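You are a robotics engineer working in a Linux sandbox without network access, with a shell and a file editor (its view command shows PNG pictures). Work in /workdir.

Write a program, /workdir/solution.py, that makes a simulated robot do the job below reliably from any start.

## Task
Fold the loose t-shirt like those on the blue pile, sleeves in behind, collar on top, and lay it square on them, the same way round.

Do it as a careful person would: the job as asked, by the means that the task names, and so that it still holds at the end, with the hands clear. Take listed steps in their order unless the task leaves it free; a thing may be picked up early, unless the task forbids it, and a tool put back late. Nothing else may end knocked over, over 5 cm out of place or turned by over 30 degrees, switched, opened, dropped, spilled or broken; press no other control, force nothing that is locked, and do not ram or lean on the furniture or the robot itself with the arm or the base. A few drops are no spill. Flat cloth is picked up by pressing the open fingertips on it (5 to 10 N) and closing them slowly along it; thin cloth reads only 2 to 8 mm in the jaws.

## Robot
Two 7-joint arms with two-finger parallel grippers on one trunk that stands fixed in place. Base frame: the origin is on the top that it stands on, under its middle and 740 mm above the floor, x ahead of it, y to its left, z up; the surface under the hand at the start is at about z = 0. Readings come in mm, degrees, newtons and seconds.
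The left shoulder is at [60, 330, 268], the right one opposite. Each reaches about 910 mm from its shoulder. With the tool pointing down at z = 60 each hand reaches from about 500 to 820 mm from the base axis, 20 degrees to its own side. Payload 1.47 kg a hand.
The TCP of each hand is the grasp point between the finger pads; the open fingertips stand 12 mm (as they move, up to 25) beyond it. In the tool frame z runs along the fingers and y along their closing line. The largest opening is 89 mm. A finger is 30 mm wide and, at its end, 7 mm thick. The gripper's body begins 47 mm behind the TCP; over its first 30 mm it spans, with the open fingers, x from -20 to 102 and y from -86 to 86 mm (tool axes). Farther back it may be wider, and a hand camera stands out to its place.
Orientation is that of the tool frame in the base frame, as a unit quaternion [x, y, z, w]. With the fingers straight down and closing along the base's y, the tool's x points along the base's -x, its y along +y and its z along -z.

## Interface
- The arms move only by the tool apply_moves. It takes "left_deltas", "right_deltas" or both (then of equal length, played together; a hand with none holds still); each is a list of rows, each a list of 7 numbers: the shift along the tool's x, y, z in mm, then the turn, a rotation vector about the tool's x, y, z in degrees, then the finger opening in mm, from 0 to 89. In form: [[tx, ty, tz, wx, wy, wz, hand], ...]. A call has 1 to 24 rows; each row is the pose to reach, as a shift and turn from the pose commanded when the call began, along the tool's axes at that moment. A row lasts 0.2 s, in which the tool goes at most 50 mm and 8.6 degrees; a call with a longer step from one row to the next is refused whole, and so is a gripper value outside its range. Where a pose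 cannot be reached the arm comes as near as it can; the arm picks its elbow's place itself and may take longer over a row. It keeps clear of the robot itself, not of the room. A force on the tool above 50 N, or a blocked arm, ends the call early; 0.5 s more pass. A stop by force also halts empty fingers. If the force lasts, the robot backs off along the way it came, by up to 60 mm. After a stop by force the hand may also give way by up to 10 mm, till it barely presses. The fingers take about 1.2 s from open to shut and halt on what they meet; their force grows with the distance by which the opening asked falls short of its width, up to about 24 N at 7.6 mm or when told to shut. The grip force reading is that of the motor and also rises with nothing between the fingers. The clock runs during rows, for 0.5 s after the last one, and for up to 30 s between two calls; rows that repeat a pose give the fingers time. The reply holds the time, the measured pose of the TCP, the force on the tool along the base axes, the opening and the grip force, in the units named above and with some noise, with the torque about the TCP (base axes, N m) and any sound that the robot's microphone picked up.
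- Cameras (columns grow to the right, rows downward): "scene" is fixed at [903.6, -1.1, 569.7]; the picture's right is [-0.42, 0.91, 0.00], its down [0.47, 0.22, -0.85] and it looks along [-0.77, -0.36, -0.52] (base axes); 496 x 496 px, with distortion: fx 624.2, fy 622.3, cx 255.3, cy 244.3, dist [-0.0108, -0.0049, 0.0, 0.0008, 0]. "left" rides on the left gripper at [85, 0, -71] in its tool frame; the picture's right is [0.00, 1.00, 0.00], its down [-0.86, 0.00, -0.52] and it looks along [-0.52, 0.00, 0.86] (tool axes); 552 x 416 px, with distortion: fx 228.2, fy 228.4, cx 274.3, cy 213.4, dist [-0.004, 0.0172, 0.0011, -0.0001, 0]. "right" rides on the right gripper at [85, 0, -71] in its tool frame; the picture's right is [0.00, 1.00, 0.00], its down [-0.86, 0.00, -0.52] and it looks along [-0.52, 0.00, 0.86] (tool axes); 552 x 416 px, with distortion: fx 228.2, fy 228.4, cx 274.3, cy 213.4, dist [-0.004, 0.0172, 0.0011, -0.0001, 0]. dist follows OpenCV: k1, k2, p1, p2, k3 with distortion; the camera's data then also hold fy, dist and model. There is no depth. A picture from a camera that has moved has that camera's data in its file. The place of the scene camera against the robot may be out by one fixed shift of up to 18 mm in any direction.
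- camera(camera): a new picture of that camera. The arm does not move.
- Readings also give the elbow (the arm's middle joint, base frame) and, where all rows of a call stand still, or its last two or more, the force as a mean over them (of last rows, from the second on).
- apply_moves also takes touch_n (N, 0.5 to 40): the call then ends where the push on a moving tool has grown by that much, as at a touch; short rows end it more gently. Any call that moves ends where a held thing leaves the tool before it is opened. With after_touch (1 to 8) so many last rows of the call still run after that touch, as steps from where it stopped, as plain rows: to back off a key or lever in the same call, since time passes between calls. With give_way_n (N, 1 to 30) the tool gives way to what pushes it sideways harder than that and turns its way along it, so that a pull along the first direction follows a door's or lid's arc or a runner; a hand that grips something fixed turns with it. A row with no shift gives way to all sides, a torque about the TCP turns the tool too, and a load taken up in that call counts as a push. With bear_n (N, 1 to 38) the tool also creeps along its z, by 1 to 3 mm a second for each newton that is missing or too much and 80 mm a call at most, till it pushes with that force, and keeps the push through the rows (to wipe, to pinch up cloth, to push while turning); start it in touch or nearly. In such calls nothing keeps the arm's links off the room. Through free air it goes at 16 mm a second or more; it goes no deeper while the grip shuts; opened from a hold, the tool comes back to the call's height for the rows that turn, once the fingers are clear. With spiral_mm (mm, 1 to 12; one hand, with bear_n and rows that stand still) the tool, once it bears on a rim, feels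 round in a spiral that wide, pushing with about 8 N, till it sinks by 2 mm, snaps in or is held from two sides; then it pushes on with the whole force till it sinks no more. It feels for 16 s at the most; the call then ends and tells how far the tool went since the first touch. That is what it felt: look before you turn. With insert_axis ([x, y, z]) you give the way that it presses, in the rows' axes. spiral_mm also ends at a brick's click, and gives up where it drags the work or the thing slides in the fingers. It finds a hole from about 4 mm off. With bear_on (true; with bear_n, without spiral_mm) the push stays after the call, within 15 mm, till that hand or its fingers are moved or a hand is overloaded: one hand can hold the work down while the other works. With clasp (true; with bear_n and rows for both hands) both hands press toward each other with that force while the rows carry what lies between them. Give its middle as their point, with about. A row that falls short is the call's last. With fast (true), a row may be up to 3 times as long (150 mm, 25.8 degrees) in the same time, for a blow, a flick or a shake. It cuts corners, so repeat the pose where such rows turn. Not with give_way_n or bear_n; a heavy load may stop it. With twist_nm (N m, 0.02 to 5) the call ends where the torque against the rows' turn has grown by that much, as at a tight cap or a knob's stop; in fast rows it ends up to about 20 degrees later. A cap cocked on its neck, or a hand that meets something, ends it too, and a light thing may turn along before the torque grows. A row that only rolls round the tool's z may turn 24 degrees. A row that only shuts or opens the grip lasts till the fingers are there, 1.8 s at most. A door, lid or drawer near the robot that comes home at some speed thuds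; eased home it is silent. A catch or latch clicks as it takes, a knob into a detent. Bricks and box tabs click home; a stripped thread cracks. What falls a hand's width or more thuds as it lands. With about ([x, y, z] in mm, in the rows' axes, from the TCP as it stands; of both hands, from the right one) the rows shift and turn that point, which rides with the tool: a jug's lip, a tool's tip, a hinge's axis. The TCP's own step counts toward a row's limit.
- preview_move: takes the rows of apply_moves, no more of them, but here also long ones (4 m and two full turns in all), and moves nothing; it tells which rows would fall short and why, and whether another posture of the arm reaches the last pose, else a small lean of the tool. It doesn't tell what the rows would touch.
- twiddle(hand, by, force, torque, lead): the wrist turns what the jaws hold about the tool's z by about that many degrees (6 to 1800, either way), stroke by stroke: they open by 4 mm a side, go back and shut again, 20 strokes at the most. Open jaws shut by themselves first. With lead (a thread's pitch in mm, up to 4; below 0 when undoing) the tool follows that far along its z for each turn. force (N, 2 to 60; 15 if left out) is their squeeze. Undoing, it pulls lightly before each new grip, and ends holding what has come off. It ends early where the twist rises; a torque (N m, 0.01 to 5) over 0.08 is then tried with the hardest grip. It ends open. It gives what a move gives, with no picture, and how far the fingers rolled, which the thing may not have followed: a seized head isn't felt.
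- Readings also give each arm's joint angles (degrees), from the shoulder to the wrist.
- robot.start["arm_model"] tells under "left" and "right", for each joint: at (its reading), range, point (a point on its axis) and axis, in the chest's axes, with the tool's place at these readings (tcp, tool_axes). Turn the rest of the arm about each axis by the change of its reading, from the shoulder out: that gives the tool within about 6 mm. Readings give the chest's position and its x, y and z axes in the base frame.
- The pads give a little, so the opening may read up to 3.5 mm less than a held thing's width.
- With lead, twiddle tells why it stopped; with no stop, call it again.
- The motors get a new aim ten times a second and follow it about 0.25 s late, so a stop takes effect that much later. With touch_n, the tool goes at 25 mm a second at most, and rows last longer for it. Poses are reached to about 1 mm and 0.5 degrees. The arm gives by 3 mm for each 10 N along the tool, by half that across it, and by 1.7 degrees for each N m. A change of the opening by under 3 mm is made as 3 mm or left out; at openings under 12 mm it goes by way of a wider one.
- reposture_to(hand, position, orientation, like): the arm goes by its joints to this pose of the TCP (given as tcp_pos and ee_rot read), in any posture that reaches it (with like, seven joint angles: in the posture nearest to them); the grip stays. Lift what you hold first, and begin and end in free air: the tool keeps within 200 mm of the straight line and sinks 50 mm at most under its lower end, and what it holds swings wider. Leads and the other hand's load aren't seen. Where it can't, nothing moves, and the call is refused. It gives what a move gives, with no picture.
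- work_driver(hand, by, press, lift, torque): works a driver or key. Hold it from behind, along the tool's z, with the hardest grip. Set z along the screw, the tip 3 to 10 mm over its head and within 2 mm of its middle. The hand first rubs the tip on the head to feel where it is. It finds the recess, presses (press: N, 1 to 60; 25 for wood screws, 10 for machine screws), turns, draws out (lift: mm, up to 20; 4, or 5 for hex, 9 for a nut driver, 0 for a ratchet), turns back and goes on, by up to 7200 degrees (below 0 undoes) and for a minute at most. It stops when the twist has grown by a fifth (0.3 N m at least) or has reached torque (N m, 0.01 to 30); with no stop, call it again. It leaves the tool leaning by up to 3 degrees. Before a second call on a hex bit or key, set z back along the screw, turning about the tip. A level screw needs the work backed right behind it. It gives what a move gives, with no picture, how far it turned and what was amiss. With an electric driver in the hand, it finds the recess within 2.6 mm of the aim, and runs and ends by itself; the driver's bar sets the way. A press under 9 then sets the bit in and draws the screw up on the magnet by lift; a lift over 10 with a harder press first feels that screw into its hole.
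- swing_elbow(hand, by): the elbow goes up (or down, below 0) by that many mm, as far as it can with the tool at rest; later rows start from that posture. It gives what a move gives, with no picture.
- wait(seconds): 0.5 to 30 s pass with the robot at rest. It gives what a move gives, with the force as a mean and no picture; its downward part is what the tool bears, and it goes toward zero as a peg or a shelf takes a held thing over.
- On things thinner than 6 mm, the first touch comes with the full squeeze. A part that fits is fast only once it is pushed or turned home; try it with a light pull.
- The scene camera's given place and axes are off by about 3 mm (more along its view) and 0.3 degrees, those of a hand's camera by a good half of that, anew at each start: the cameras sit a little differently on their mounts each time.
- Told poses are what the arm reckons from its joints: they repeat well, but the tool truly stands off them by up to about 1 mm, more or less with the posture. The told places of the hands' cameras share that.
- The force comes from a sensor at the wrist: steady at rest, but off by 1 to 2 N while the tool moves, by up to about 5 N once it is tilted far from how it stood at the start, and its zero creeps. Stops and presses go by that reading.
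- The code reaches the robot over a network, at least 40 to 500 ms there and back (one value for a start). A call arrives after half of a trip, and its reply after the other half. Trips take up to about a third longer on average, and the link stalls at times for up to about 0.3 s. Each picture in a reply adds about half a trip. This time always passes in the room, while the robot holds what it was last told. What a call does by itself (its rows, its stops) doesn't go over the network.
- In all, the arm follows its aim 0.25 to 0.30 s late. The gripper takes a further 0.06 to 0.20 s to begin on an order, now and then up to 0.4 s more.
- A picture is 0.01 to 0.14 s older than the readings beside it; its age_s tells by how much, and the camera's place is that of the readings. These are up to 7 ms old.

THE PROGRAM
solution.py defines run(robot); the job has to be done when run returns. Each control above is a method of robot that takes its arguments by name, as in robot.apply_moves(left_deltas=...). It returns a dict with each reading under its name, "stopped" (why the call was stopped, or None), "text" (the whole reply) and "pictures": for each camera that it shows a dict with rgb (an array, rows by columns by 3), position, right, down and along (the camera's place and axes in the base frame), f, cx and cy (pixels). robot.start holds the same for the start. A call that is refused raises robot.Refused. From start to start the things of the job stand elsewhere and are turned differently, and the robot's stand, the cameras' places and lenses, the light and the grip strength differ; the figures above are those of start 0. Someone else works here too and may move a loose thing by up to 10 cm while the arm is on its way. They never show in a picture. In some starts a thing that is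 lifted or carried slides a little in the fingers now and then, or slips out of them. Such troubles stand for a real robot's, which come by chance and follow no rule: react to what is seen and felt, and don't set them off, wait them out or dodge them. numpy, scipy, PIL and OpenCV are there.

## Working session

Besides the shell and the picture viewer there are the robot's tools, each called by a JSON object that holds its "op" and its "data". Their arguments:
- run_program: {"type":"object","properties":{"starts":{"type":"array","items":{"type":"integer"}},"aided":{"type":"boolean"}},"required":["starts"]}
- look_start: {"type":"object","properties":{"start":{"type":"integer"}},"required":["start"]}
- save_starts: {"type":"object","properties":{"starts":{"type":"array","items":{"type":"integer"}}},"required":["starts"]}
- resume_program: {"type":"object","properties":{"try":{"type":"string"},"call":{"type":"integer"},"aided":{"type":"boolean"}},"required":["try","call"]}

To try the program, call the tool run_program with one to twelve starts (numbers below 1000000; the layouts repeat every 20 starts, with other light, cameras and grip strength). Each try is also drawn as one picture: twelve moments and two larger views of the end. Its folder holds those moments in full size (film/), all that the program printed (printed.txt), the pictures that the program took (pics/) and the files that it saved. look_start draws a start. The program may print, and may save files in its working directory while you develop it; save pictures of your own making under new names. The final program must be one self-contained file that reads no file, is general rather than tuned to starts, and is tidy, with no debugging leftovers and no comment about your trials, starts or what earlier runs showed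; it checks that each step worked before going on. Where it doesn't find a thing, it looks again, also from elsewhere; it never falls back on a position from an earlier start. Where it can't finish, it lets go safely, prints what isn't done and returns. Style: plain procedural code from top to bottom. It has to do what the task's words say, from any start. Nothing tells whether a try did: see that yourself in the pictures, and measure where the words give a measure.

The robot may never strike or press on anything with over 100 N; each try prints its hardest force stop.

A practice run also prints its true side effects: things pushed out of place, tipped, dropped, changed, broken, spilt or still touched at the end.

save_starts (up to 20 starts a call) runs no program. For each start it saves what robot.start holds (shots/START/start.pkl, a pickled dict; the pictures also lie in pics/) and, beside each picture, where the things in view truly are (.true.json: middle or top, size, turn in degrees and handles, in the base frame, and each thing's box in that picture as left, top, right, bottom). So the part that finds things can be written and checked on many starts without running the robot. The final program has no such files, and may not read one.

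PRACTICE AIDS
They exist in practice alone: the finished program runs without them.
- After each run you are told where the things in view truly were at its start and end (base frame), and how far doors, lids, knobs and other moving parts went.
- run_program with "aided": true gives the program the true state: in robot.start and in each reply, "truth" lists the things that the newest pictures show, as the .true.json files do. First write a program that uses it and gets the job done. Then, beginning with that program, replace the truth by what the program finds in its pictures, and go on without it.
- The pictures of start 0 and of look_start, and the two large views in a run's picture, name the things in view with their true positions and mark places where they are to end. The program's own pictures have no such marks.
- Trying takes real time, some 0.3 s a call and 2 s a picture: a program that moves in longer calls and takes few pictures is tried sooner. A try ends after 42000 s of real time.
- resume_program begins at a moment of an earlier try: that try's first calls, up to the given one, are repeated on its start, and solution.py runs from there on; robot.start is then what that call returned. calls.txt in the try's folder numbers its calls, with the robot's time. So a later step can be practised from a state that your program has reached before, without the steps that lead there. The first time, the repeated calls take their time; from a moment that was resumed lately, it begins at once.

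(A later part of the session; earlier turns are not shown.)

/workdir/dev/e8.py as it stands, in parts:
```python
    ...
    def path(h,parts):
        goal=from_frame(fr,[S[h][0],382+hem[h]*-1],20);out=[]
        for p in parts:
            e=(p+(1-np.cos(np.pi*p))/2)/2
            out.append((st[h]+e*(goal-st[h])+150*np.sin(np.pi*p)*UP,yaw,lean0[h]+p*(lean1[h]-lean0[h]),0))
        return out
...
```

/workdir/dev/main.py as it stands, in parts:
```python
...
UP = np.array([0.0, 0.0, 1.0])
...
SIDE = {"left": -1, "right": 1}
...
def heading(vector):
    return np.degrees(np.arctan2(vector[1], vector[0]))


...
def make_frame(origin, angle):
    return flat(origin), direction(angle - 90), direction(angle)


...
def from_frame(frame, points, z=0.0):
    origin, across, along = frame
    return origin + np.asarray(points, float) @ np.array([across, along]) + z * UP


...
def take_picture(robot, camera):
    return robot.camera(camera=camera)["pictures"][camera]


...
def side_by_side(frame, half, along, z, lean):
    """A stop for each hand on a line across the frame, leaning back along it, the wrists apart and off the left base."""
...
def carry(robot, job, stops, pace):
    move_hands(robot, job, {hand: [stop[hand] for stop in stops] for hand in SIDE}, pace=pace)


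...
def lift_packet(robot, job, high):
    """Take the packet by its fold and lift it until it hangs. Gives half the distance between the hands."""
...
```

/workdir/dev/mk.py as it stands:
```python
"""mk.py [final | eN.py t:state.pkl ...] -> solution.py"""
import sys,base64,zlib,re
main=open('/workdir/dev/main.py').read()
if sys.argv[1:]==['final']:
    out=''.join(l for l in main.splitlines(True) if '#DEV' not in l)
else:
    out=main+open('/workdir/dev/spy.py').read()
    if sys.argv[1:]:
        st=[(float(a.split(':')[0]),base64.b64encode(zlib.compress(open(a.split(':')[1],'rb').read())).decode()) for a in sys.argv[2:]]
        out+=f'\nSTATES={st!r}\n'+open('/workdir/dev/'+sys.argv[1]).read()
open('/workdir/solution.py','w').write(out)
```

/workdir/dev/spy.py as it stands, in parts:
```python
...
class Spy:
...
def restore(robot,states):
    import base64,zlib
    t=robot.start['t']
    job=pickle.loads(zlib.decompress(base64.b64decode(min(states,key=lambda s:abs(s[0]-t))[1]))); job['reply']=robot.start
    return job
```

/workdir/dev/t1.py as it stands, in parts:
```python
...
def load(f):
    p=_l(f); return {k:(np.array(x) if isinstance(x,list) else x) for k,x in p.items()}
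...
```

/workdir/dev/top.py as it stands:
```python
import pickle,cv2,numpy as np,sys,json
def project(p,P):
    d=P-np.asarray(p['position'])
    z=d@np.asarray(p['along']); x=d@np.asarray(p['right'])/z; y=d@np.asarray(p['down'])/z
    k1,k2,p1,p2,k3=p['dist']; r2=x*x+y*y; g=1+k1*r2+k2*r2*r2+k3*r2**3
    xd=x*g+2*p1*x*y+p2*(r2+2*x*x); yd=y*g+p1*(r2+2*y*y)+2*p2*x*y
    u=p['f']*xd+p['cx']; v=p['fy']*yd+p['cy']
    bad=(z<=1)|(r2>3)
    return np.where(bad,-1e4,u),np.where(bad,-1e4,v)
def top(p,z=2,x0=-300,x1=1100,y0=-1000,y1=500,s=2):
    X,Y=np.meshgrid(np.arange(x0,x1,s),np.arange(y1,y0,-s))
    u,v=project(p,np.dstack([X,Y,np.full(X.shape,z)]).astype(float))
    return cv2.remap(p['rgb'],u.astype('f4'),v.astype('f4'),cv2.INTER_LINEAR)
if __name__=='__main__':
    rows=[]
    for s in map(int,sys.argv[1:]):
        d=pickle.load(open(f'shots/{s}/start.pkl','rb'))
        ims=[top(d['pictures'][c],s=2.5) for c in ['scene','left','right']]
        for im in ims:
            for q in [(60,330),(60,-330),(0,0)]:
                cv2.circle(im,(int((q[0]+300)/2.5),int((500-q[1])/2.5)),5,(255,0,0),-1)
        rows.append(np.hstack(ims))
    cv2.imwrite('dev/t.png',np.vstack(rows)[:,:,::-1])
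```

View /workdir/dev/v.png

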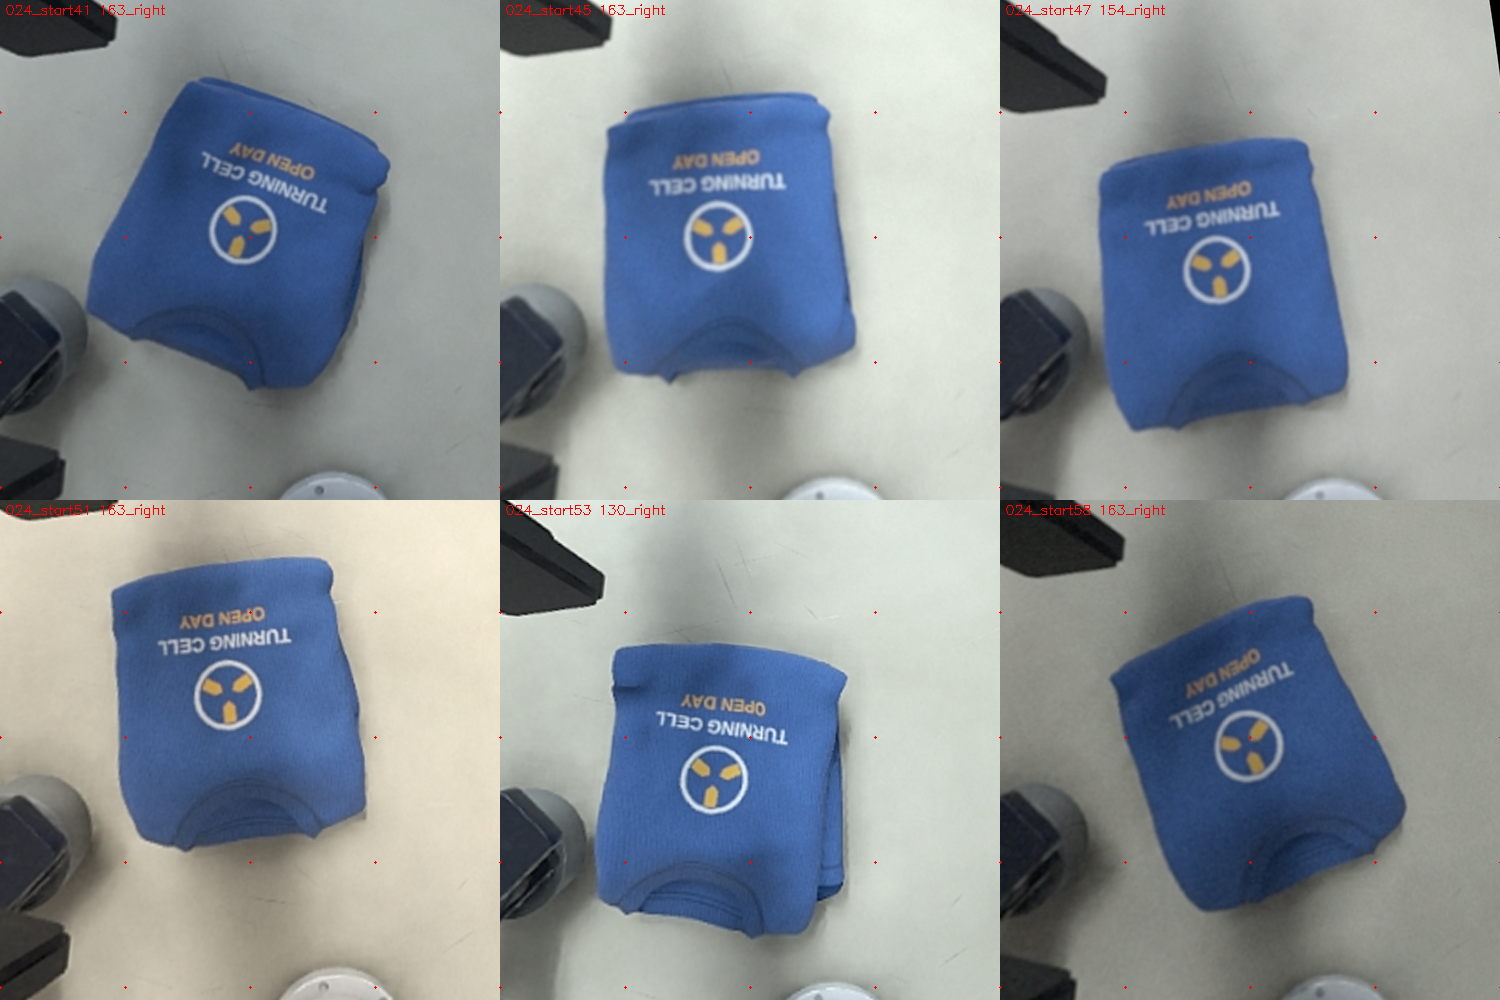

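```bash
cd /workdir && ls runs/024_start53/pics | tr '\n' ' '; ls runs/024_start53/film; sed -n 1,200p runs/024_start53/printed.txt | cut -c1-170 | sed -n 60,125p
```

```text
000_left.json 000_left.png 000_right.json 000_right.png 000_scene.json 000_scene.png 004_right.json 004_right.png 006_right.json 006_right.png 009_right.json 009_right.png 011_right.json 011_right.png 014_right.json 014_right.png 015_scene.json 015_scene.png 017_right.json 017_right.png 028_right.json 028_right.png 029_scene.json 029_scene.png 031_right.json 031_right.png 042_right.json 042_right.png 043_scene.json 043_scene.png 056_right.json 056_right.png 057_scene.json 057_scene.png 065_right.json 065_right.png 066_scene.json 066_scene.png 069_right.json 069_right.png 077_left.json 077_left.png 090_right.json 090_right.png 091_scene.json 091_scene.png 101_right.json 101_right.png 102_scene.json 102_scene.png 105_right.json 105_right.png 112_left.json 112_left.png 119_right.json 119_right.png 128_right.json 128_right.png 130_right.json 130_right.png 133_right.json 133_right.png 135_scene.json 135_scene.png 00_0s.png
01_20s.png
02_34s.png
03_56s.png
04_71s.png
05_88s.png
06_103s.png
07_122s.png
08_154s.png
09_183s.png
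10_219s.png
11_237s.png
 61 pinch         t=125.9 l (408,-75,11.9) Fz=0.1 w=31.6 gf=0.0 q=[52, 70, 50, 56, -49, 72, 46] eb=202  
 62 pinch         t=127.3 l (409,-76,5.2) Fz=2.2 w=31.6 gf=0.5 q=[53, 70, 49, 55, -49, 72, 46] eb=197 stopped in row 4 (left hand): the force on the tool changed by as mu
 63 pinch         t=134.1 l (410,-63,4.7) Fz=6.9 w=6.8 gf=9.2 q=[50, 69, 50, 59, -49, 70, 46] eb=212  
 64 turn_hem_over t=140.5 l (425,293,14.9) Fz=1.5 w=5.2 gf=6.0 q=[-17, 65, 63, 102, -42, 39, 8] eb=498  
 64 turn_hem_over t=140.5 r (584,278,18.3) Fz=0.7 w=4.0 gf=24.4 q=[10, 56, 7, 62, -10, 88, 65] eb=35  
 65 let_go        t=144.1 r (587,318,77.6) Fz=0.1 w=30.0 gf=0.1 q=[-1, 36, 15, 88, -2, 61, 60] eb=-33  
 65 let_go        t=144.1 l (427,332,74.6) Fz=0.1 w=30.0 gf=0.0 q=[-10, 45, 58, 104, -52, 44, 24] eb=436  
 66 take_posture  t=145.6 l (336,372,169.6) Fz=0.2 w=88.3 gf=0.0 q=[-44, 29, 85, 120, -37, 47, 12] eb=423  
 67 take_posture  t=148.1 l (63,488,319.7) Fz=-0.4 w=88.3 gf=0.2 q=[6, -29, 0, 125, 0, 84, -40] eb=216  
 68 take_posture  t=150.2 r (561,295,170.3) Fz=0.3 w=88.3 gf=0.0 q=[-2, 24, 16, 92, 1, 69, 61] eb=-68  
 69 take_posture  t=153.7 r (489,223,394.7) Fz=0.4 w=88.3 gf=0.0 q=[-8, -11, 19, 99, 10, 81, -34] eb=-181  
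## o=(488,-103) hd=43.0 fit=1.5 v=211..429 top=37.0 215:-89/89 265:-90/102 315:-92/102 365:-99/102 415:-83/94
SAVED fold_in_half call 71 t 153.7
## packet (503.5,215.2) hd=44.7 195x216 fill=0.98 top=None edge=45.0,326.5 true pile (189.5,58.0) hd=44.0
 72 press         t=159.9 r (590,212,46.3) Fz=0.2 w=43.9 gf=0.0 q=[-5, 21, 12, 119, -6, 41, 57] eb=-84  
 73 press         t=165.4 r (503,143,10.4) Fz=0.2 w=43.9 gf=0.1 q=[-3, 10, 13, 143, -5, 28, 59] eb=-116  
 74 press         t=170.8 r (419,217,6.7) Fz=12.8 w=45.6 gf=3.3 q=[1, 15, 24, 137, -13, 29, 80] eb=-88  
 75 press         t=172.2 r (418,244,41.5) Fz=-0.2 w=43.2 gf=0.0 q=[1, 15, 26, 130, -9, 38, 79] eb=-89 stopped in row 5 (right hand): the held thing left the tool; the co
 76 press         t=177.4 r (538,237,53.4) Fz=0.3 w=43.2 gf=0.1 q=[-7, 19, 21, 120, -10, 42, 66] eb=-88  
 77 take_posture  t=179.2 r (526,233,170.8) Fz=0.2 w=88.3 gf=0.0 q=[-8, 7, 23, 115, -3, 59, 62] eb=-125  
 78 take_posture  t=181.9 r (490,222,395.5) Fz=0.4 w=88.3 gf=0.1 q=[-7, -11, 18, 99, 10, 81, -34] eb=-181  
## o=(503,-101) hd=45.2 fit=1.0 v=212..424 top=33.0 215:-83/79 265:-90/101 315:-93/101 365:-99/104 415:-85/95
SAVED press_packet call 80 t 181.9
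## packet (506.8,218.0) hd=47.4 195x216 fill=0.97 top=None edge=45.0,326.5 true pile (189.5,58.0) hd=44.0
 81 take_posture  t=185.1 r (573,215,159.7) Fz=0.3 w=88.3 gf=0.1 q=[14, 9, -6, 113, 1, 58, 51] eb=-110  
 82 pinch         t=186.8 r (578,134,59.0) Fz=0.3 w=39.6 gf=0.1 q=[8, 4, -8, 141, 20, 28, 25] eb=-136  
  edge offset -0.5 bare 0
 84 pinch         t=188.0 r (577,134,18.6) Fz=0.4 w=39.6 gf=0.0 q=[7, 11, -6, 141, 27, 22, 20] eb=-111  
 85 pinch         t=189.6 r (577,135,5.0) Fz=2.0 w=39.6 gf=0.5 q=[6, 13, -4, 141, 30, 19, 17] eb=-102 stopped in row 5 (right hand): the force on the tool changed by as m
 86 pinch         t=192.3 r (577,153,7.2) Fz=6.6 w=7.9 gf=24.0 q=[7, 15, -4, 139, 29, 20, 18] eb=-95  
 87 pinch_corners t=196.1 r (576,153,14.3) Fz=1.6 w=7.2 gf=22.0 q=[2, 32, -7, 106, 22, 67, 24] eb=-49  
 87 pinch_corners t=196.1 l (417,214,131.2) Fz=-0.3 w=39.6 gf=0.0 q=[32, 33, 25, 86, -14, 64, 17] eb=300  
 88 pinch         t=197.5 l (441,131,57.5) Fz=-0.7 w=39.6 gf=0.0 q=[51, 49, 18, 70, -27, 69, 32] eb=234  
  edge offset -10.0 bare 0
 90 pinch         t=199.4 l (441,142,19.0) Fz=-0.4 w=39.6 gf=0.1 q=[50, 51, 17, 73, -28, 64, 32] eb=239  
 91 pinch         t=201.2 l (441,142,4.4) Fz=1.3 w=40.0 gf=0.2 q=[50, 53, 17, 73, -28, 62, 33] eb=238 stopped in row 6 (left hand): the force on the tool changed by as mu
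 92 pinch         t=204.2 l (443,159,8.4) Fz=6.7 w=9.2 gf=24.6 q=[48, 52, 17, 74, -28, 62, 31] eb=245  
 93 lift_packet   t=207.6 l (438,190,269.6) Fz=-0.8 w=8.4 gf=22.4 q=[31, 28, 28, 73, -10, 74, 16] eb=294  
 93 lift_packet   t=207.6 r (576,194,275.1) Fz=-0.7 w=7.2 gf=22.0 q=[10, 16, -9, 83, 10, 96, 43] eb=-88  
 94 check_pile    t=210.6 l (121,289,274.1) Fz=-0.4 w=8.4 gf=22.1 q=[19, -41, 14, 141, 17, 74, -19] eb=197  
 94 check_pile    t=210.6 r (257,290,274.7) Fz=-0.2 w=7.2 gf=21.5 q=[31, 6, 9, 99, 14, 82, 82] eb=-111  
## packet (187.4,63.9) hd=44.5 177x222 fill=0.93 top=35.0 edge=45.0,326.5 true pile (189.5,58.0) hd=44.0
 96 bring_over_pi t=214.1 l (117,-45,265.3) Fz=-0.7 w=7.6 gf=21.3 q=[44, -32, 25, 150, 81, 57, -23] eb=252  
 96 bring_over_pi t=214.1 r (253,-43,266.7) Fz=-0.5 w=6.8 gf=21.6 q=[29, -13, 8, 130, 9, 120, 81] eb=-202  
 97 lay_on_pile   t=219.1 l (115,139,55.0) Fz=-0.3 w=7.9 gf=21.5 q=[27, 1, 8, 158, 75, 58, -73] eb=286  
 97 lay_on_pile   t=219.1 r (249,140,54.6) Fz=1.7 w=7.2 gf=21.8 q=[35, 39, 7, 99, 7, 99, 85] eb=31  
 98 let_go        t=222.8 r (262,173,165.4) Fz=-0.2 w=30.0 gf=0.0 q=[31, 8, 8, 114, 11, 87, 80] eb=-99  
 98 let_go        t=222.8 l (109,172,167.7) Fz=-0.3 w=29.5 gf=0.0 q=[25, -39, 19, 159, 47, 61, -28] eb=210  
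 99 take_posture  t=224.5 l (64,488,320.8) Fz=-0.1 w=29.5 gf=0.1 q=[5, -28, 0, 124, 0, 84, -40] eb=217  
100 take_posture  t=225.9 l (64,488,319.2) Fz=-0.2 w=88.8 gf=0.1 q=[5, -28, 0, 124, 0, 84, -40] eb=216  
SAVED lay_on_pile call 100 t 225.9
101 take_posture  t=227.8 r (164,220,289.9) Fz=-0.1 w=30.0 gf=0.0 q=[75, 7, -6, 94, -13, 98, 114] eb=-113  
102 take_posture  t=229.2 r (163,219,289.8) Fz=-0.1 w=88.3 gf=0.0 q=[75, 6, -6, 94, -13, 98, 114] eb=-114  
104 take_posture  t=230.6 r (163,105,289.7) Fz=0.0 w=88.3 gf=0.0 q=[56, -14, 17, 116, -8, 97, 117] eb=-217  
## packet (179.0,60.4) hd=41.9 186x227 fill=0.92 top=63.0 edge=45.0,326.5 true pile (189.5,58.0) hd=44.0
Done: the shirt lies folded on the pile, at most 22 mm over its edges.
SAVED inspect_pile call 105 t 230.6
106 finale        t=233.8 r (363,68,73.1) Fz=0.2 w=88.3 gf=0.0 q=[38, 1, -37, 145, 32, 69, 26] eb=-150  
## TRUE  top 81.0 c [(-12, 12, 56)] corners [(86, 92, 67), (-95, 111, 59), (-105, -96, 43), (54, -118, 45)] own [(45, -74, 48), (-56, -59, 60), (8, -42, 47), (-61, -34, 7
108 finale        t=236.6 r (601,102,299.8) Fz=0.0 w=88.3 gf=0.0 q=[34, -10, -34, 110, -5, 79, 47] eb=-203  
```

View /workdir/runs/024_start53/film.png

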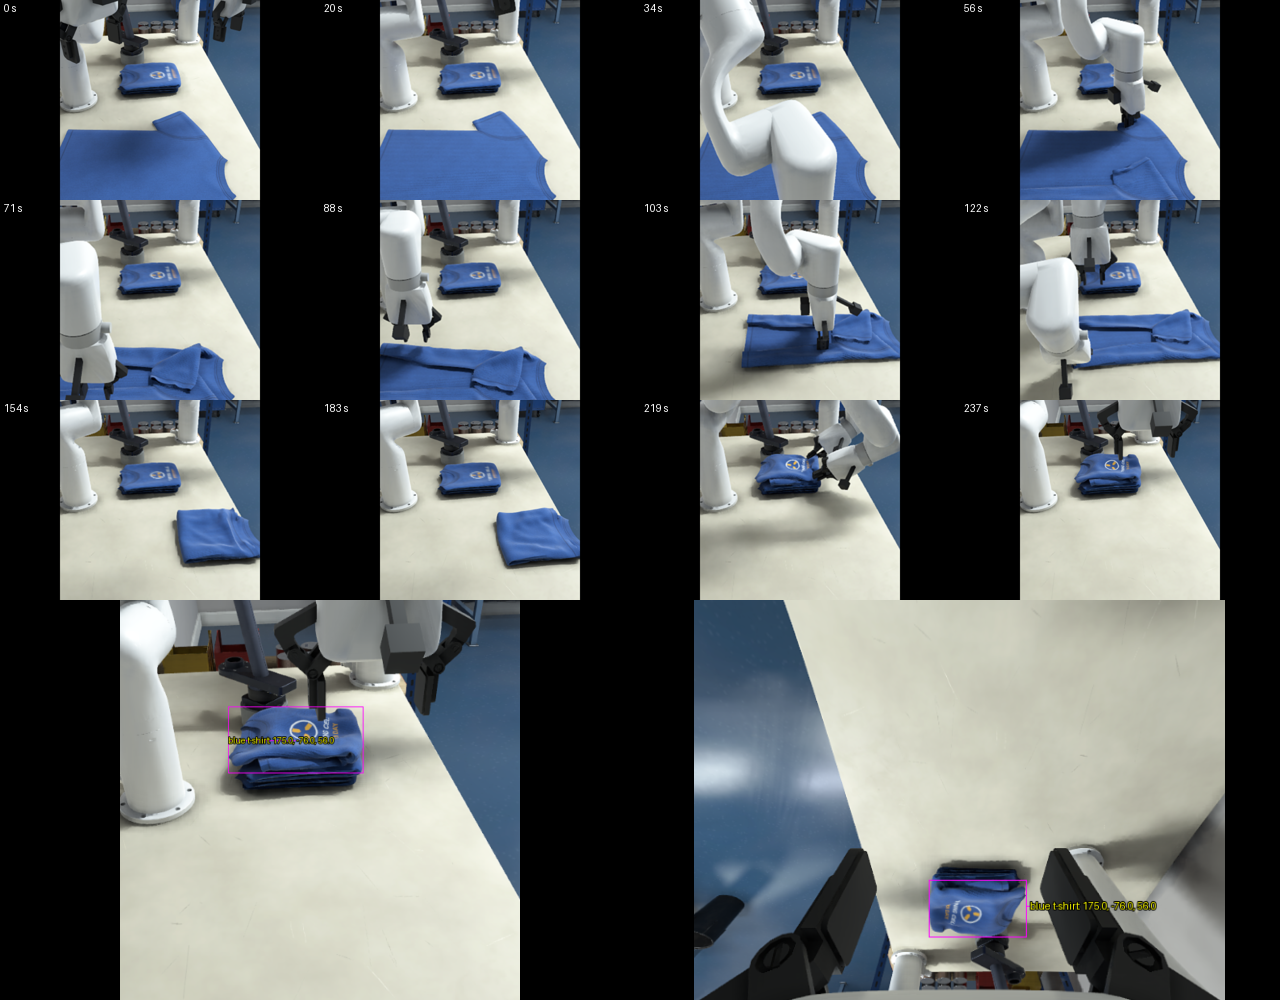

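```bash
cd /workdir && python3 dev/w.py 024_53:z065 z090 z101 105 112 133 cols=3; grep -h "edge offset" runs/024*/printed.txt | tr '\n' ';'; for r in runs/024*; do echo $r; grep -E "pinch  .*Fz=[5-8]\..* gf=[0-9]{1,2}\.[0-9] " $r/printed.txt | tail -2 | cut -c1-80; done
```

```text
  edge offset 1.0 bare 0;  edge offset 0.0 bare 0;  edge offset 2.5 bare 0;  edge offset -0.5 bare 0;  edge offset -0.5 bare 0;  edge offset 5.5 bare 0;  edge offset 1.5 bare 0;  edge offset -0.5 bare 0;  edge offset 4.0 bare 0;  edge offset 2.0 bare 0;  edge offset 3.5 bare 0;  edge offset 1.5 bare 0;  edge offset 3.5 bare 0;  edge offset 4.0 bare 0;  edge offset 2.5 bare 0;  edge offset -1.0 bare 0;  edge offset 5.0 bare 0;  edge offset -1.0 bare 0;  edge offset 5.0 bare 0;  edge offset 4.5 bare 0;  edge offset 4.0 bare 0;  edge offset 8.0 bare 0;  edge offset 3.0 bare 0;  edge offset 5.0 bare 0;  edge offset 4.5 bare 0;  edge offset 3.0 bare 0;  edge offset 1.0 bare 0;  edge offset -1.0 bare 0;  edge offset 2.0 bare 8;  edge offset 0.5 bare 0;  edge offset 2.0 bare 0;  edge offset -5.0 bare 0;  edge offset 1.0 bare 0;  edge offset 1.0 bare 0;  edge offset -11.0 bare 0;  edge offset -9.0 bare 0;  edge offset -0.5 bare 0;  edge offset -10.0 bare 0;  edge offset 5.0 bare 0;  edge offset 3.0 bare 0;  edge offset 0.0 bare 0;  edge offset -3.0 bare 0;  edge offset -5.0 bare 0;  edge offset -1.5 bare 0;  edge offset -3.0 bare 0;  edge offset -1.0 bare 0;runs/024_start41
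117 pinch         t=286.8 r (567,159,8.3) Fz=7.4 w=7.8 gf=21.2 q=[9, 14, -4, 140
123 pinch         t=298.8 l (433,159,6.0) Fz=6.5 w=7.0 gf=24.6 q=[48, 49, 17, 79
runs/024_start45
116 pinch         t=236.1 r (569,152,7.4) Fz=7.0 w=8.5 gf=13.9 q=[11, 14, -7, 14
122 pinch         t=246.9 l (438,154,6.7) Fz=6.2 w=7.5 gf=20.9 q=[49, 51, 17, 76
runs/024_start47
108 pinch         t=247.6 r (566,156,7.9) Fz=6.5 w=7.5 gf=24.9 q=[7, 14, -3, 140
114 pinch         t=260.2 l (440,152,6.9) Fz=6.1 w=8.1 gf=20.4 q=[49, 51, 16, 76
runs/024_start51
116 pinch         t=274.8 r (572,158,7.8) Fz=7.4 w=8.0 gf=18.1 q=[9, 14, -5, 139
122 pinch         t=287.5 l (442,159,7.3) Fz=7.1 w=7.6 gf=18.2 q=[48, 51, 17, 76
runs/024_start53
 86 pinch         t=192.3 r (577,153,7.2) Fz=6.6 w=7.9 gf=24.0 q=[7, 15, -4, 139
 92 pinch         t=204.2 l (443,159,8.4) Fz=6.7 w=9.2 gf=24.6 q=[48, 52, 17, 74
runs/024_start58
116 pinch         t=237.3 r (565,156,7.7) Fz=6.5 w=8.3 gf=21.5 q=[11, 14, -6, 14
122 pinch         t=247.1 l (436,149,7.0) Fz=5.9 w=6.8 gf=20.3 q=[49, 50, 17, 77
```

View /workdir/dev/v.png

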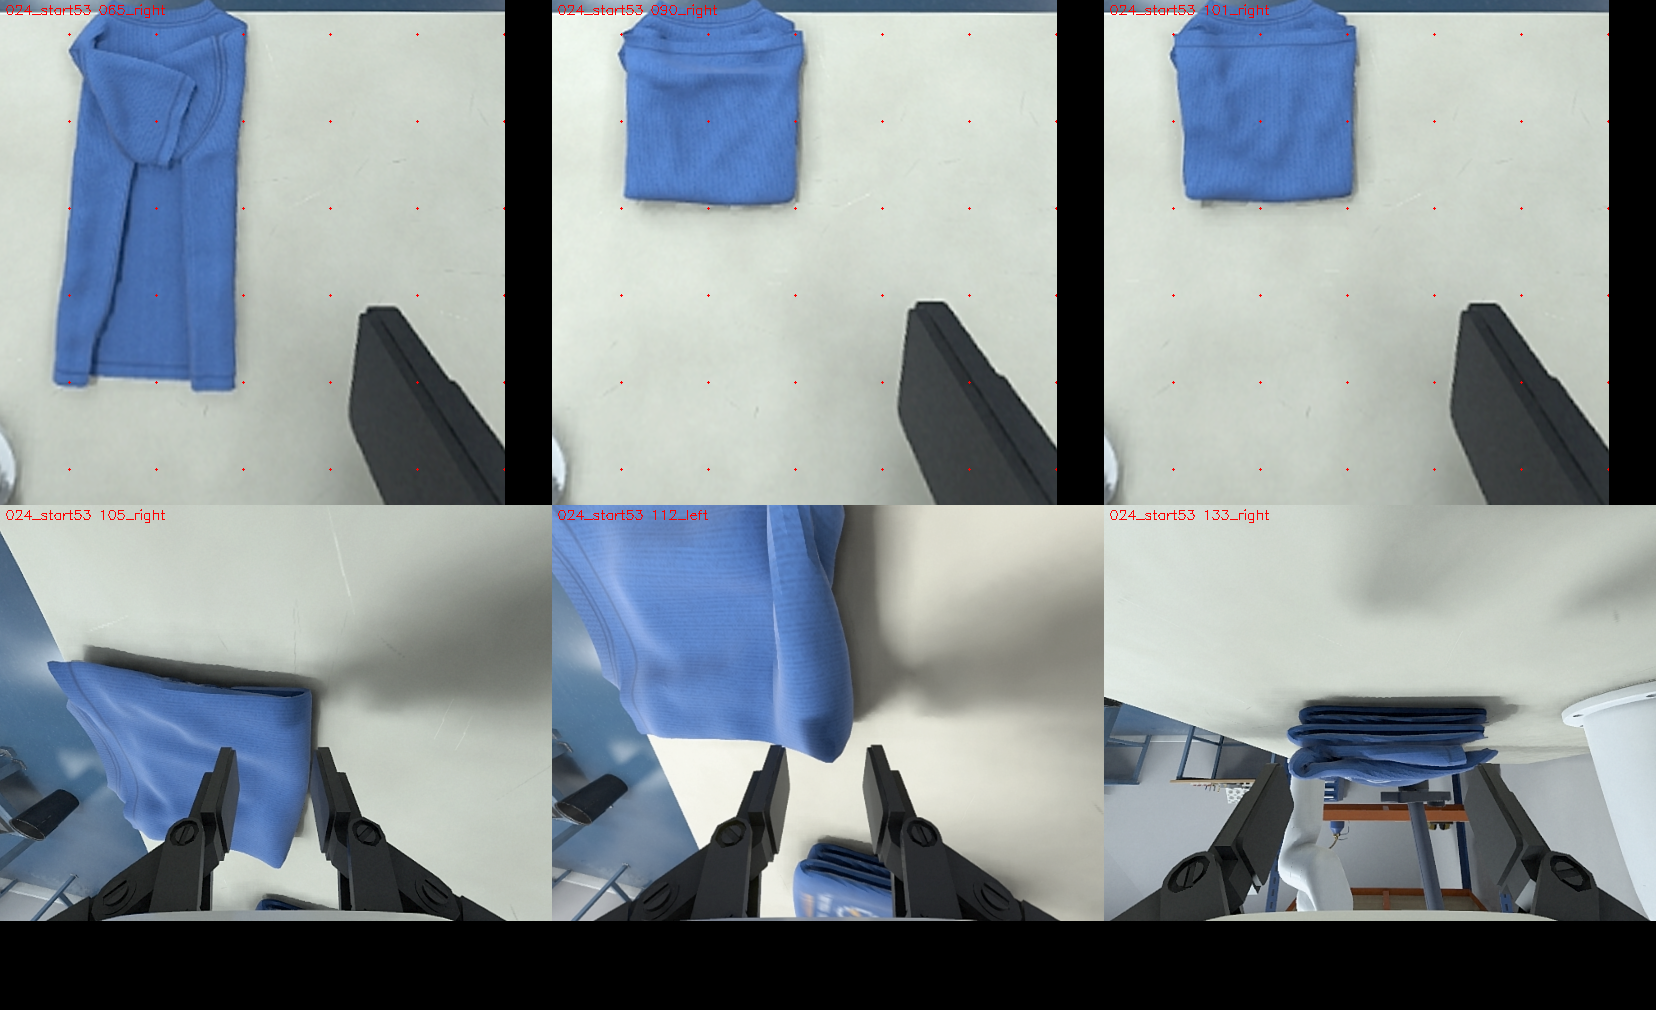

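```bash
cd /workdir && ls dev; cat dev/e15.py; cat dev/v.py; grep SAVED runs/024*/printed.txt | grep press_packet; ls runs/024_start53; sed -n 76,86p runs/024_start53/calls.txt | cut -c1-200
```

```text
core.py
devlib.py
e1.py
e10.py
e11.py
e12.py
e13.py
e14.py
e15.py
e16.py
e2.py
e3.py
e4.py
e5.py
e6.py
e7.py
e8.py
e9.py
k2.py
k3.py
k4.py
kin.py
lib.py
ls.sh
m0.png
m1.png
m2.png
m3.png
m4.png
main.py
main_019.py
main_022.py
main_023.py
main_v1.py
meas.py
mk.py
mont.py
side.py
spy.py
stats.py
sum.sh
t.png
t1.py
t2.py
t3.py
t5.py
t6.py
top.py
v.png
v.py
v1.png
v2.png
w.py
def hem_first(robot,job,side):
    shirt=job['shirt'];origin,across,along=shirt['frame'];frame,outward=(origin,side*across,along),side*across
    way=unit(-outward+0.45*along)
    tip=from_frame(frame,[74,42])
    fold_edge(robot,job,from_frame(frame,[shirt['half'],30]),outward,tip+30*way,way,0 if side>0 else 22,14)
    look_at_shirt(robot, job, lambda across, along: side * across < 60)
def run(robot):
    job={"reply": robot.start, "holding": [], "home": None};robot=Spy(robot,job)
    get_ready(robot,job);save(job,'get_ready')
    hem_first(robot,job,1);save(job,'hem1')
    fold_side(robot,job,1);save(job,'side1')
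    o,u,v=job['shirt']['frame']
    if reach('right',o-job['shirt']['half']*u+30*v)>NEAREST:
        hem_first(robot,job,-1)
    fold_side(robot,job,-1);save(job,'strip')
"""v.py rundir [names...]  -> montage dev/v.png ; name with prefix t: gives top view in table frame"""
import sys,json,glob,os,cv2,numpy as np
sys.path.insert(0,os.path.dirname(__file__))
from top import project
def load(f):
    p=json.load(open(f[:-4]+'.json')); p['rgb']=cv2.imread(f)[:,:,::-1].copy(); return p
A=np.array([1,-1,0])/2**.5; B=np.array([1,1,0])/2**.5
def ttop(p,z=3,a0=50,a1=950,b0=-280,b1=400,s=1.25):
    a,b=np.meshgrid(np.arange(a0,a1,s),np.arange(b1,b0,-s))
    P=a[...,None]*A+b[...,None]*B+np.array([0,0,z])
    u,v=project(p,P)
    im=cv2.remap(p['rgb'],u.astype('f4'),v.astype('f4'),cv2.INTER_CUBIC)
    for x in range(-1000,1000,100):
        for y in range(-1000,1000,100):
            cv2.circle(im,(int((x-a0)/s),int((b1-y)/s)),1,(255,0,0),-1)
    return im
def mont(ims,cols,out='dev/v.png'):
    H=max(i.shape[0] for i in ims);W=max(i.shape[1] for i in ims)
    ims=[np.pad(i,((0,H-i.shape[0]),(0,W-i.shape[1]),(0,0))) for i in ims]
    while len(ims)%cols: ims.append(np.zeros_like(ims[0]))
    cv2.imwrite(out,np.vstack([np.hstack(ims[i:i+cols]) for i in range(0,len(ims),cols)])[:,:,::-1])
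if __name__=='__main__':
    d=sorted(glob.glob(f'runs/{sys.argv[1]}*'))[0]; names=sys.argv[2:]
    if not names: names=[os.path.basename(f)[:-4] for f in sorted(glob.glob(d+'/pics/*.png')) if not os.path.basename(f).startswith('000')]
    ims=[]
    for n in names:
        t=n.startswith('t'); f=sorted(glob.glob(f"{d}/pics/{n.lstrip('t')}*.png"))[0]
        p=load(f); im=ttop(p) if t else p['rgb']
        cv2.putText(im,os.path.basename(f)[:-4],(5,18),0,0.55,(255,255,0),2); ims.append(im)
    mont(ims,min(len(ims),2 if any(n.startswith('t') for n in names) else 3))
runs/024_start41/printed.txt:SAVED press_packet call 111 t 272.9
runs/024_start45/printed.txt:SAVED press_packet call 110 t 221.4
runs/024_start47/printed.txt:SAVED press_packet call 102 t 235.8
runs/024_start51/printed.txt:SAVED press_packet call 110 t 262.3
runs/024_start53/printed.txt:SAVED press_packet call 80 t 181.9
runs/024_start58/printed.txt:SAVED press_packet call 110 t 227.3
calls.txt
film
film.png
pics
printed.txt
solution.py
state_fold_in_half.pkl
state_get_ready.pkl
state_inspect_pile.pkl
state_lay_on_pile.pkl
state_make_strip.pkl
state_press_packet.pkl
state_slid.pkl
state_strip.pkl
76 177.4 s apply_moves
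77 179.2 s apply_moves
78 181.9 s reposture_to
79 182.0 s camera
80 182.5 s camera
81 185.1 s reposture_to
82 186.8 s apply_moves
83 186.9 s camera
84 188.0 s apply_moves
85 189.6 s apply_moves
86 192.3 s apply_moves
```

```bash
cd /workdir && cat > dev/e17.py <<'EOF'
def run(robot):
    job=restore(robot,STATES);robot=Spy(robot,job)
    top, length = job["pile"]["top"], job["pile"]["length"]
    high = top + length + 22
    half = lift_packet(robot, job, high)
    eye=take_picture(robot,'scene')['position']
    o=from_frame(job['home'][0],[0,35]);frame=make_frame(o,heading(eye-o))
    print('frame',frame,half,high)
    for tilt in (0,0,10,-10,0):
        s=side_by_side(frame,half,0,high,5)
        s={h:(v[0]+SIDE[h]*tilt*UP,*v[1:]) for h,v in s.items()}
        carry(robot,job,[s,s,s],22)
        take_picture(robot,'scene')
    pickle.dump((frame,half,high),open('hang.pkl','wb'))
EOF
python3 dev/mk.py e17.py 182:runs/024_start53/state_press_packet.pkl
```

```text
(no output)
```

{"op": "resume_program", "data": {"try": "024_start53", "call": 80, "aided": true}}

```text
start 53: the program crashed; ended at 209 s after 15 calls; force stops 1, the hardest at 54 N; side effects: show tee is still touched; picture: runs/025_start53/film.png
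truly, at the start (base frame, mm): blue t-shirt middle [441.0, -434.0, 2.0], its own corners (two of the hem, then the upper outer ends) [[358.0, -707.0, 2.0], [156.0, -441.0, 2.0], [380.0, -164.0, 3.0], [685.0, -565.0, 3.0]], the middle of its top edge [603.0, -311.0, 2.0], 100% lying open; folded blue t-shirt middle [175.0, -93.0, 31.0], turned 134.0 degrees; folded blue t-shirt middle [161.0, -94.0, 10.0], turned 131.0 degrees
truly, at the end (base frame, mm): blue t-shirt middle [507.0, -232.0, 218.0], its own corners (two of the hem, then the upper outer ends) [[523.0, -261.0, 118.0], [543.0, -215.0, 141.0], [501.0, -235.0, 160.0], [511.0, -198.0, 177.0]], the middle of its top edge [482.0, -189.0, 96.0], 9% lying open
16] eb=-102 stopped in row 5 (right hand): the force on the tool changed by as muc 
 86 pinch         t=192.1 r (577,152,7.6) Fz=5.8 w=7.2 gf=22.2 q=[8, 15, -5, 139, 28, 20, 20] eb=-95  
 87 pinch_corners t=195.1 r (575,152,14.6) Fz=1.4 w=7.2 gf=21.9 q=[2, 32, -8, 106, 22, 67, 24] eb=-50  
 87 pinch_corners t=195.1 l (418,212,131.0) Fz=0.1 w=40.4 gf=0.0 q=[32, 34, 25, 86, -15, 64, 17] eb=299  
 88 pinch         t=197.1 l (440,134,59.7) Fz=-0.5 w=40.4 gf=0.2 q=[50, 49, 18, 71, -27, 69, 32] eb=236  
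  edge offset -9.0 bare 0
 90 pinch         t=199.1 l (440,140,19.0) Fz=-0.6 w=40.4 gf=0.1 q=[50, 51, 18, 73, -28, 64, 32] eb=239  
 91 pinch         t=200.9 l (440,140,4.6) Fz=0.5 w=40.4 gf=0.1 q=[50, 53, 17, 73, -28, 63, 33] eb=237 stopped in row 6 (left hand): the force on the tool changed by as much 
 92 pinch         t=203.3 l (442,159,6.8) Fz=7.3 w=7.9 gf=21.7 q=[48, 52, 17, 74, -28, 62, 32] eb=245  
 93 lift_packet   t=206.9 l (439,189,270.4) Fz=-0.3 w=7.9 gf=21.7 q=[31, 28, 28, 73, -10, 74, 16] eb=294  
 93 lift_packet   t=206.9 r (575,193,276.4) Fz=-0.1 w=6.8 gf=21.5 q=[10, 16, -9, 84, 10, 96, 43] eb=-89  
frame (array([ 493.4, -224.1,    0. ]), array([-0.9, -0.4,  0. ]), array([ 0.4, -0.9,  0. ])) 68.00798892342794 276.0093311631528
 95 run           t=209.4 l (501,229,290.2) Fz=-2.2 w=7.6 gf=21.2 q=[36, 51, 30, 32, -15, 92, -42] eb=290 stopped in row 9 (left hand): the force on the tool passed its limit a 
 95 run           t=209.4 r (555,150,279.2) Fz=0.8 w=6.8 gf=20.9 q=[10, -3, -15, 109, 19, 81, 88] eb=-170 stopped in row 9 (left hand): the force on the tool passed its limit a 
Traceback (most recent call last):
  File "solution.py", line 897, in run
    carry(robot,job,[s,s,s],22)
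    ~~~~~^^^^^^^^^^^^^^^^^^^^^^
  File "solution.py", line 558, in carry
    move_hands(robot, job, {hand: [stop[hand] for stop in stops] for hand in SIDE}, pace=pace)
    ~~~~~~~~~~^^^^^^^^^^^^^^^^^^^^^^^^^^^^^^^^^^^^^^^^^^^^^^^^^^^^^^^^^^^^^^^^^^^^^^^^^^^^^^^^
  File "solution.py", line 159, in move_hands
    raise Mishap("a move was " + stopped)
<run_path>.Mishap: a move was stopped in row 9 (left hand): the force on the tool passed its limit at 54 N (the readings are from after the stop) (hand on the other arm); the commanded pose is now the measured one
```

```bash
cd /workdir && python3 - <<'EOF'
import json,glob,numpy as np
A=np.array([1,-1,0])/2**.5; B=np.array([1,1,0])/2**.5
fs=sorted(glob.glob('shots/*/pics/000_scene.json'),key=lambda f:int(f.split('/')[1]))+sorted(glob.glob('runs/024*/pics/000_scene.json'))
for f in fs:
    p=json.load(open(f));P=np.array(p['position']);L=np.array(p['along'])
    print(f.split('/')[1],np.round([P@A,P@B,P[2]]),np.round([L@A,L@B,L[2]],2),round(p['f']))
EOF
```

```text
0 [640. 638. 570.] [-0.29 -0.8  -0.52] 624
1 [1020.   48.  584.] [-0.77  0.05 -0.63] 639
2 [1083.   74.  592.] [-0.8  -0.02 -0.6 ] 605
3 [946. 195. 688.] [-0.68 -0.06 -0.73] 616
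4 [1103.  264.  530.] [-0.82 -0.28 -0.51] 544
5 [874. 539. 524.] [-0.58 -0.65 -0.5 ] 625
6 [880.  14. 727.] [-0.56  0.1  -0.82] 660
7 [991. 671. 888.] [-0.47 -0.57 -0.67] 670
8 [590. 577. 699.] [-0.2  -0.7  -0.68] 638
9 [496. 689. 617.] [-0.04 -0.85 -0.53] 670
10 [856. 339. 692.] [-0.55 -0.38 -0.74] 543
11 [795. 553. 587.] [-0.46 -0.69 -0.56] 554
12 [1270.  351.  784.] [-0.76 -0.24 -0.6 ] 670
13 [946. 130. 676.] [-0.67 -0.05 -0.74] 670
14 [787. 514. 622.] [-0.51 -0.57 -0.64] 670
15 [899. 375. 655.] [-0.61 -0.4  -0.69] 600
16 [1365.  176.  676.] [-0.85 -0.1  -0.51] 670
17 [797. 609. 572.] [-0.51 -0.69 -0.52] 618
18 [1218.  639.  792.] [-0.67 -0.48 -0.56] 670
19 [757. 555. 641.] [-0.38 -0.7  -0.6 ] 628
024_start41 [836. 493. 620.] [-0.56 -0.54 -0.63] 670
024_start45 [963. 450. 649.] [-0.65 -0.46 -0.61] 495
024_start47 [1046.   -9.  646.] [-0.74  0.09 -0.66] 670
024_start51 [848.  51. 714.] [-0.58  0.04 -0.82] 670
024_start53 [1053.    3.  549.] [-0.81  0.1  -0.58] 670
024_start58 [707. 505. 739.] [-0.37 -0.56 -0.74] 566
```

```bash
cd /workdir && python3 dev/w.py 024_41:R-4 024_45:R-4 024_47:R-4 024_51:R-4 024_53:R-4 024_58:R-4 cols=3
```

```text
(no output)
```

View /workdir/dev/v.png

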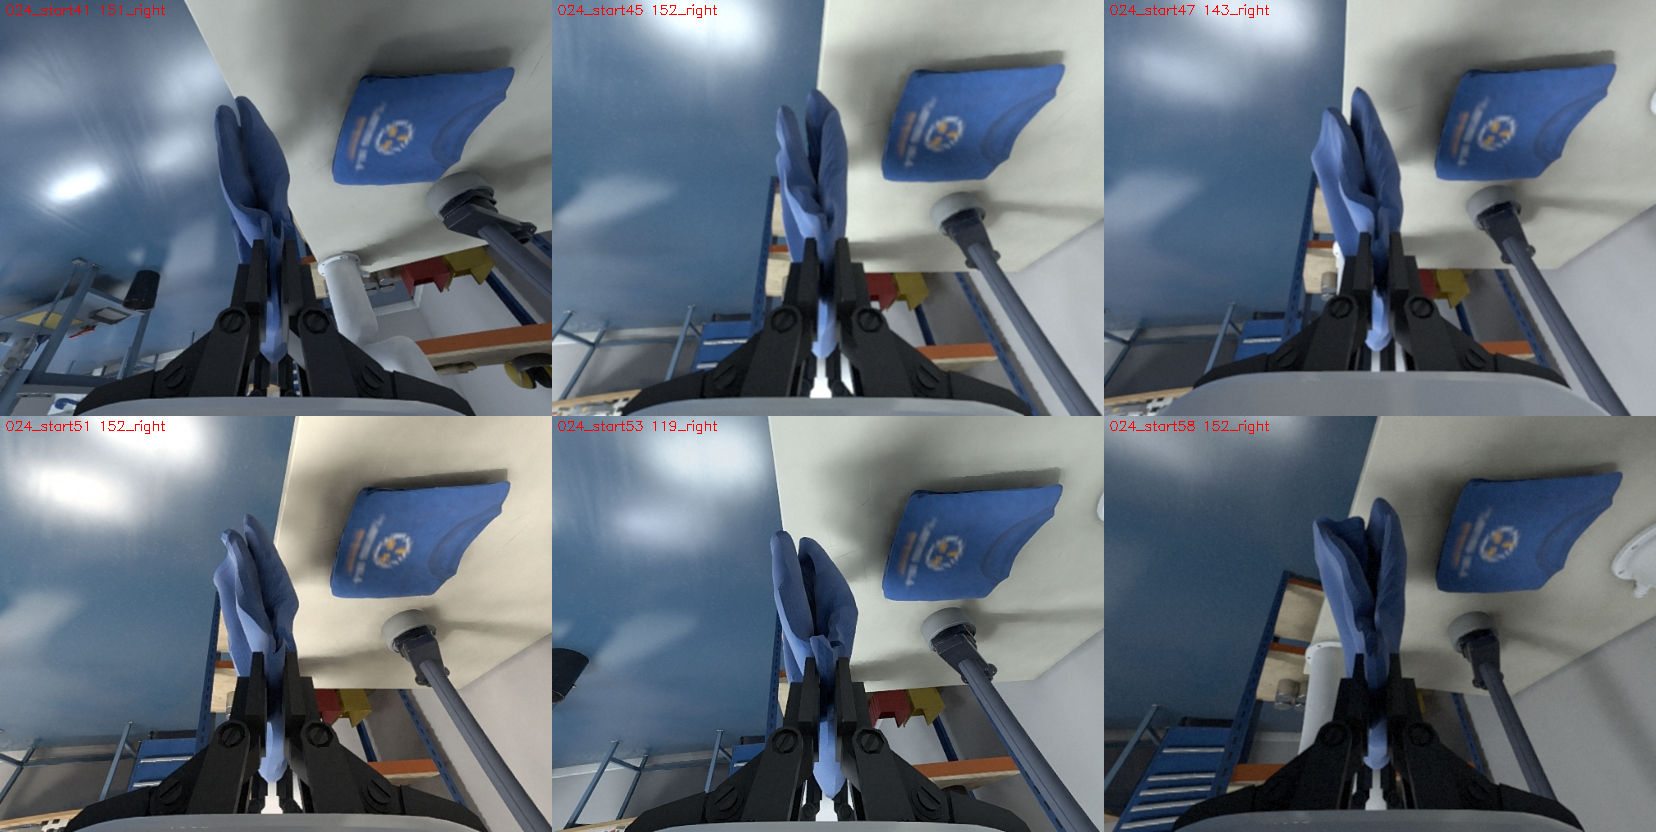

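```bash
cd /workdir && cat > dev/t7.py <<'EOF'
import json,glob,re,numpy as np,pickle,sys
sys.path.insert(0,'dev')
A=np.array([1,-1,0])/2**.5; B=np.array([1,1,0])/2**.5
tips={41:((240,96),(221,105)),45:((265,89),(231,104)),47:((253,87),(225,107)),51:((247,97),(226,113)),53:((254,121),(227,114)),58:((275,82),(214,102))}
for s,T in tips.items():
    d=f'runs/024_start{s}'
    f=sorted(glob.glob(d+'/pics/*_right.json'))[-4];p=json.load(open(f))
    txt=open(d+'/printed.txt').read()
    m=re.findall(r'check_pile +t=\S+ (\w) \((\S+),(\S+),(\S+)\)',txt)[-2:]
    P={h:float(a)*A+float(b)*B+np.array([0,0,float(z)]) for h,a,b,z in m}
    mid=(P['l']+P['r'])/2;u=P['r']-P['l'];u[2]=0;half=np.linalg.norm(u)/2;u/=2*half;v=np.cross([0,0,1],u)
    out=[]
    for c,r in T:
        ray=np.array(p['along'])+(c-p['cx'])/p['f']*np.array(p['right'])+(r-p['cy'])/p['fy']*np.array(p['down'])
        for L in (165,):
            q=np.array(p['position'])+ray*(mid[2]-L-p['position'][2])/ray[2]
            out.append(np.round([(q-mid)@u,(q-mid)@v]))
    job=pickle.load(open(d+'/state_press_packet.pkl','rb'));o,a,b=job['shirt']['frame'];O=job['shirt']['outline'];Lc=np.c_[(O-o)@a,(O-o)@b]
    top=Lc[(Lc[:,1]>340)&(Lc[:,1]<410)]
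    print(s,'half',round(half),out,'flat',np.round([top[:,0].min(),top[:,0].max()]),re.search(r'corners.*own',txt)[0][8:-4],re.search(r'neck.*',txt)[0])
EOF
python3 dev/t7.py
```

```text
41 half 68 [array([92., 20.]), array([84., 40.])] flat [-100.  102.] [(87, 89, 65), (-85, 95, 52), (-100, -110, 45), (96, -105, 35)] neck [(-3, -119, 35)]
45 half 65 [array([94., -5.]), array([80., 28.])] flat [-98. 100.] [(90, -107, 40), (84, 89, 57), (-89, 91, 64), (-110, -104, 38)] neck [(-16, -121, 30)]
47 half 64 [array([95.,  7.]), array([76., 36.])] flat [-96.  96.] [(89, -105, 41), (87, 96, 59), (-84, 93, 54), (-86, -112, 56)] neck [(1, -116, 40)]
51 half 65 [array([88., 13.]), array([74., 35.])] flat [-93. 100.] [(91, -101, 40), (87, 98, 59), (-87, 99, 55), (-96, -101, 41)] neck [(-8, -115, 42)]
53 half 68 [array([69.,  5.]), array([77., 32.])] flat [-104.  106.] [(86, 92, 67), (-95, 111, 59), (-105, -96, 43), (54, -118, 45)] neck [(-36, -107, 43)]
58 half 64 [array([ 94., -15.]), array([78., 44.])] flat [-96.  99.] [(100, -97, 40), (90, 98, 57), (-82, 97, 57), (-85, -107, 39)] neck [(12, -113, 43)]
```

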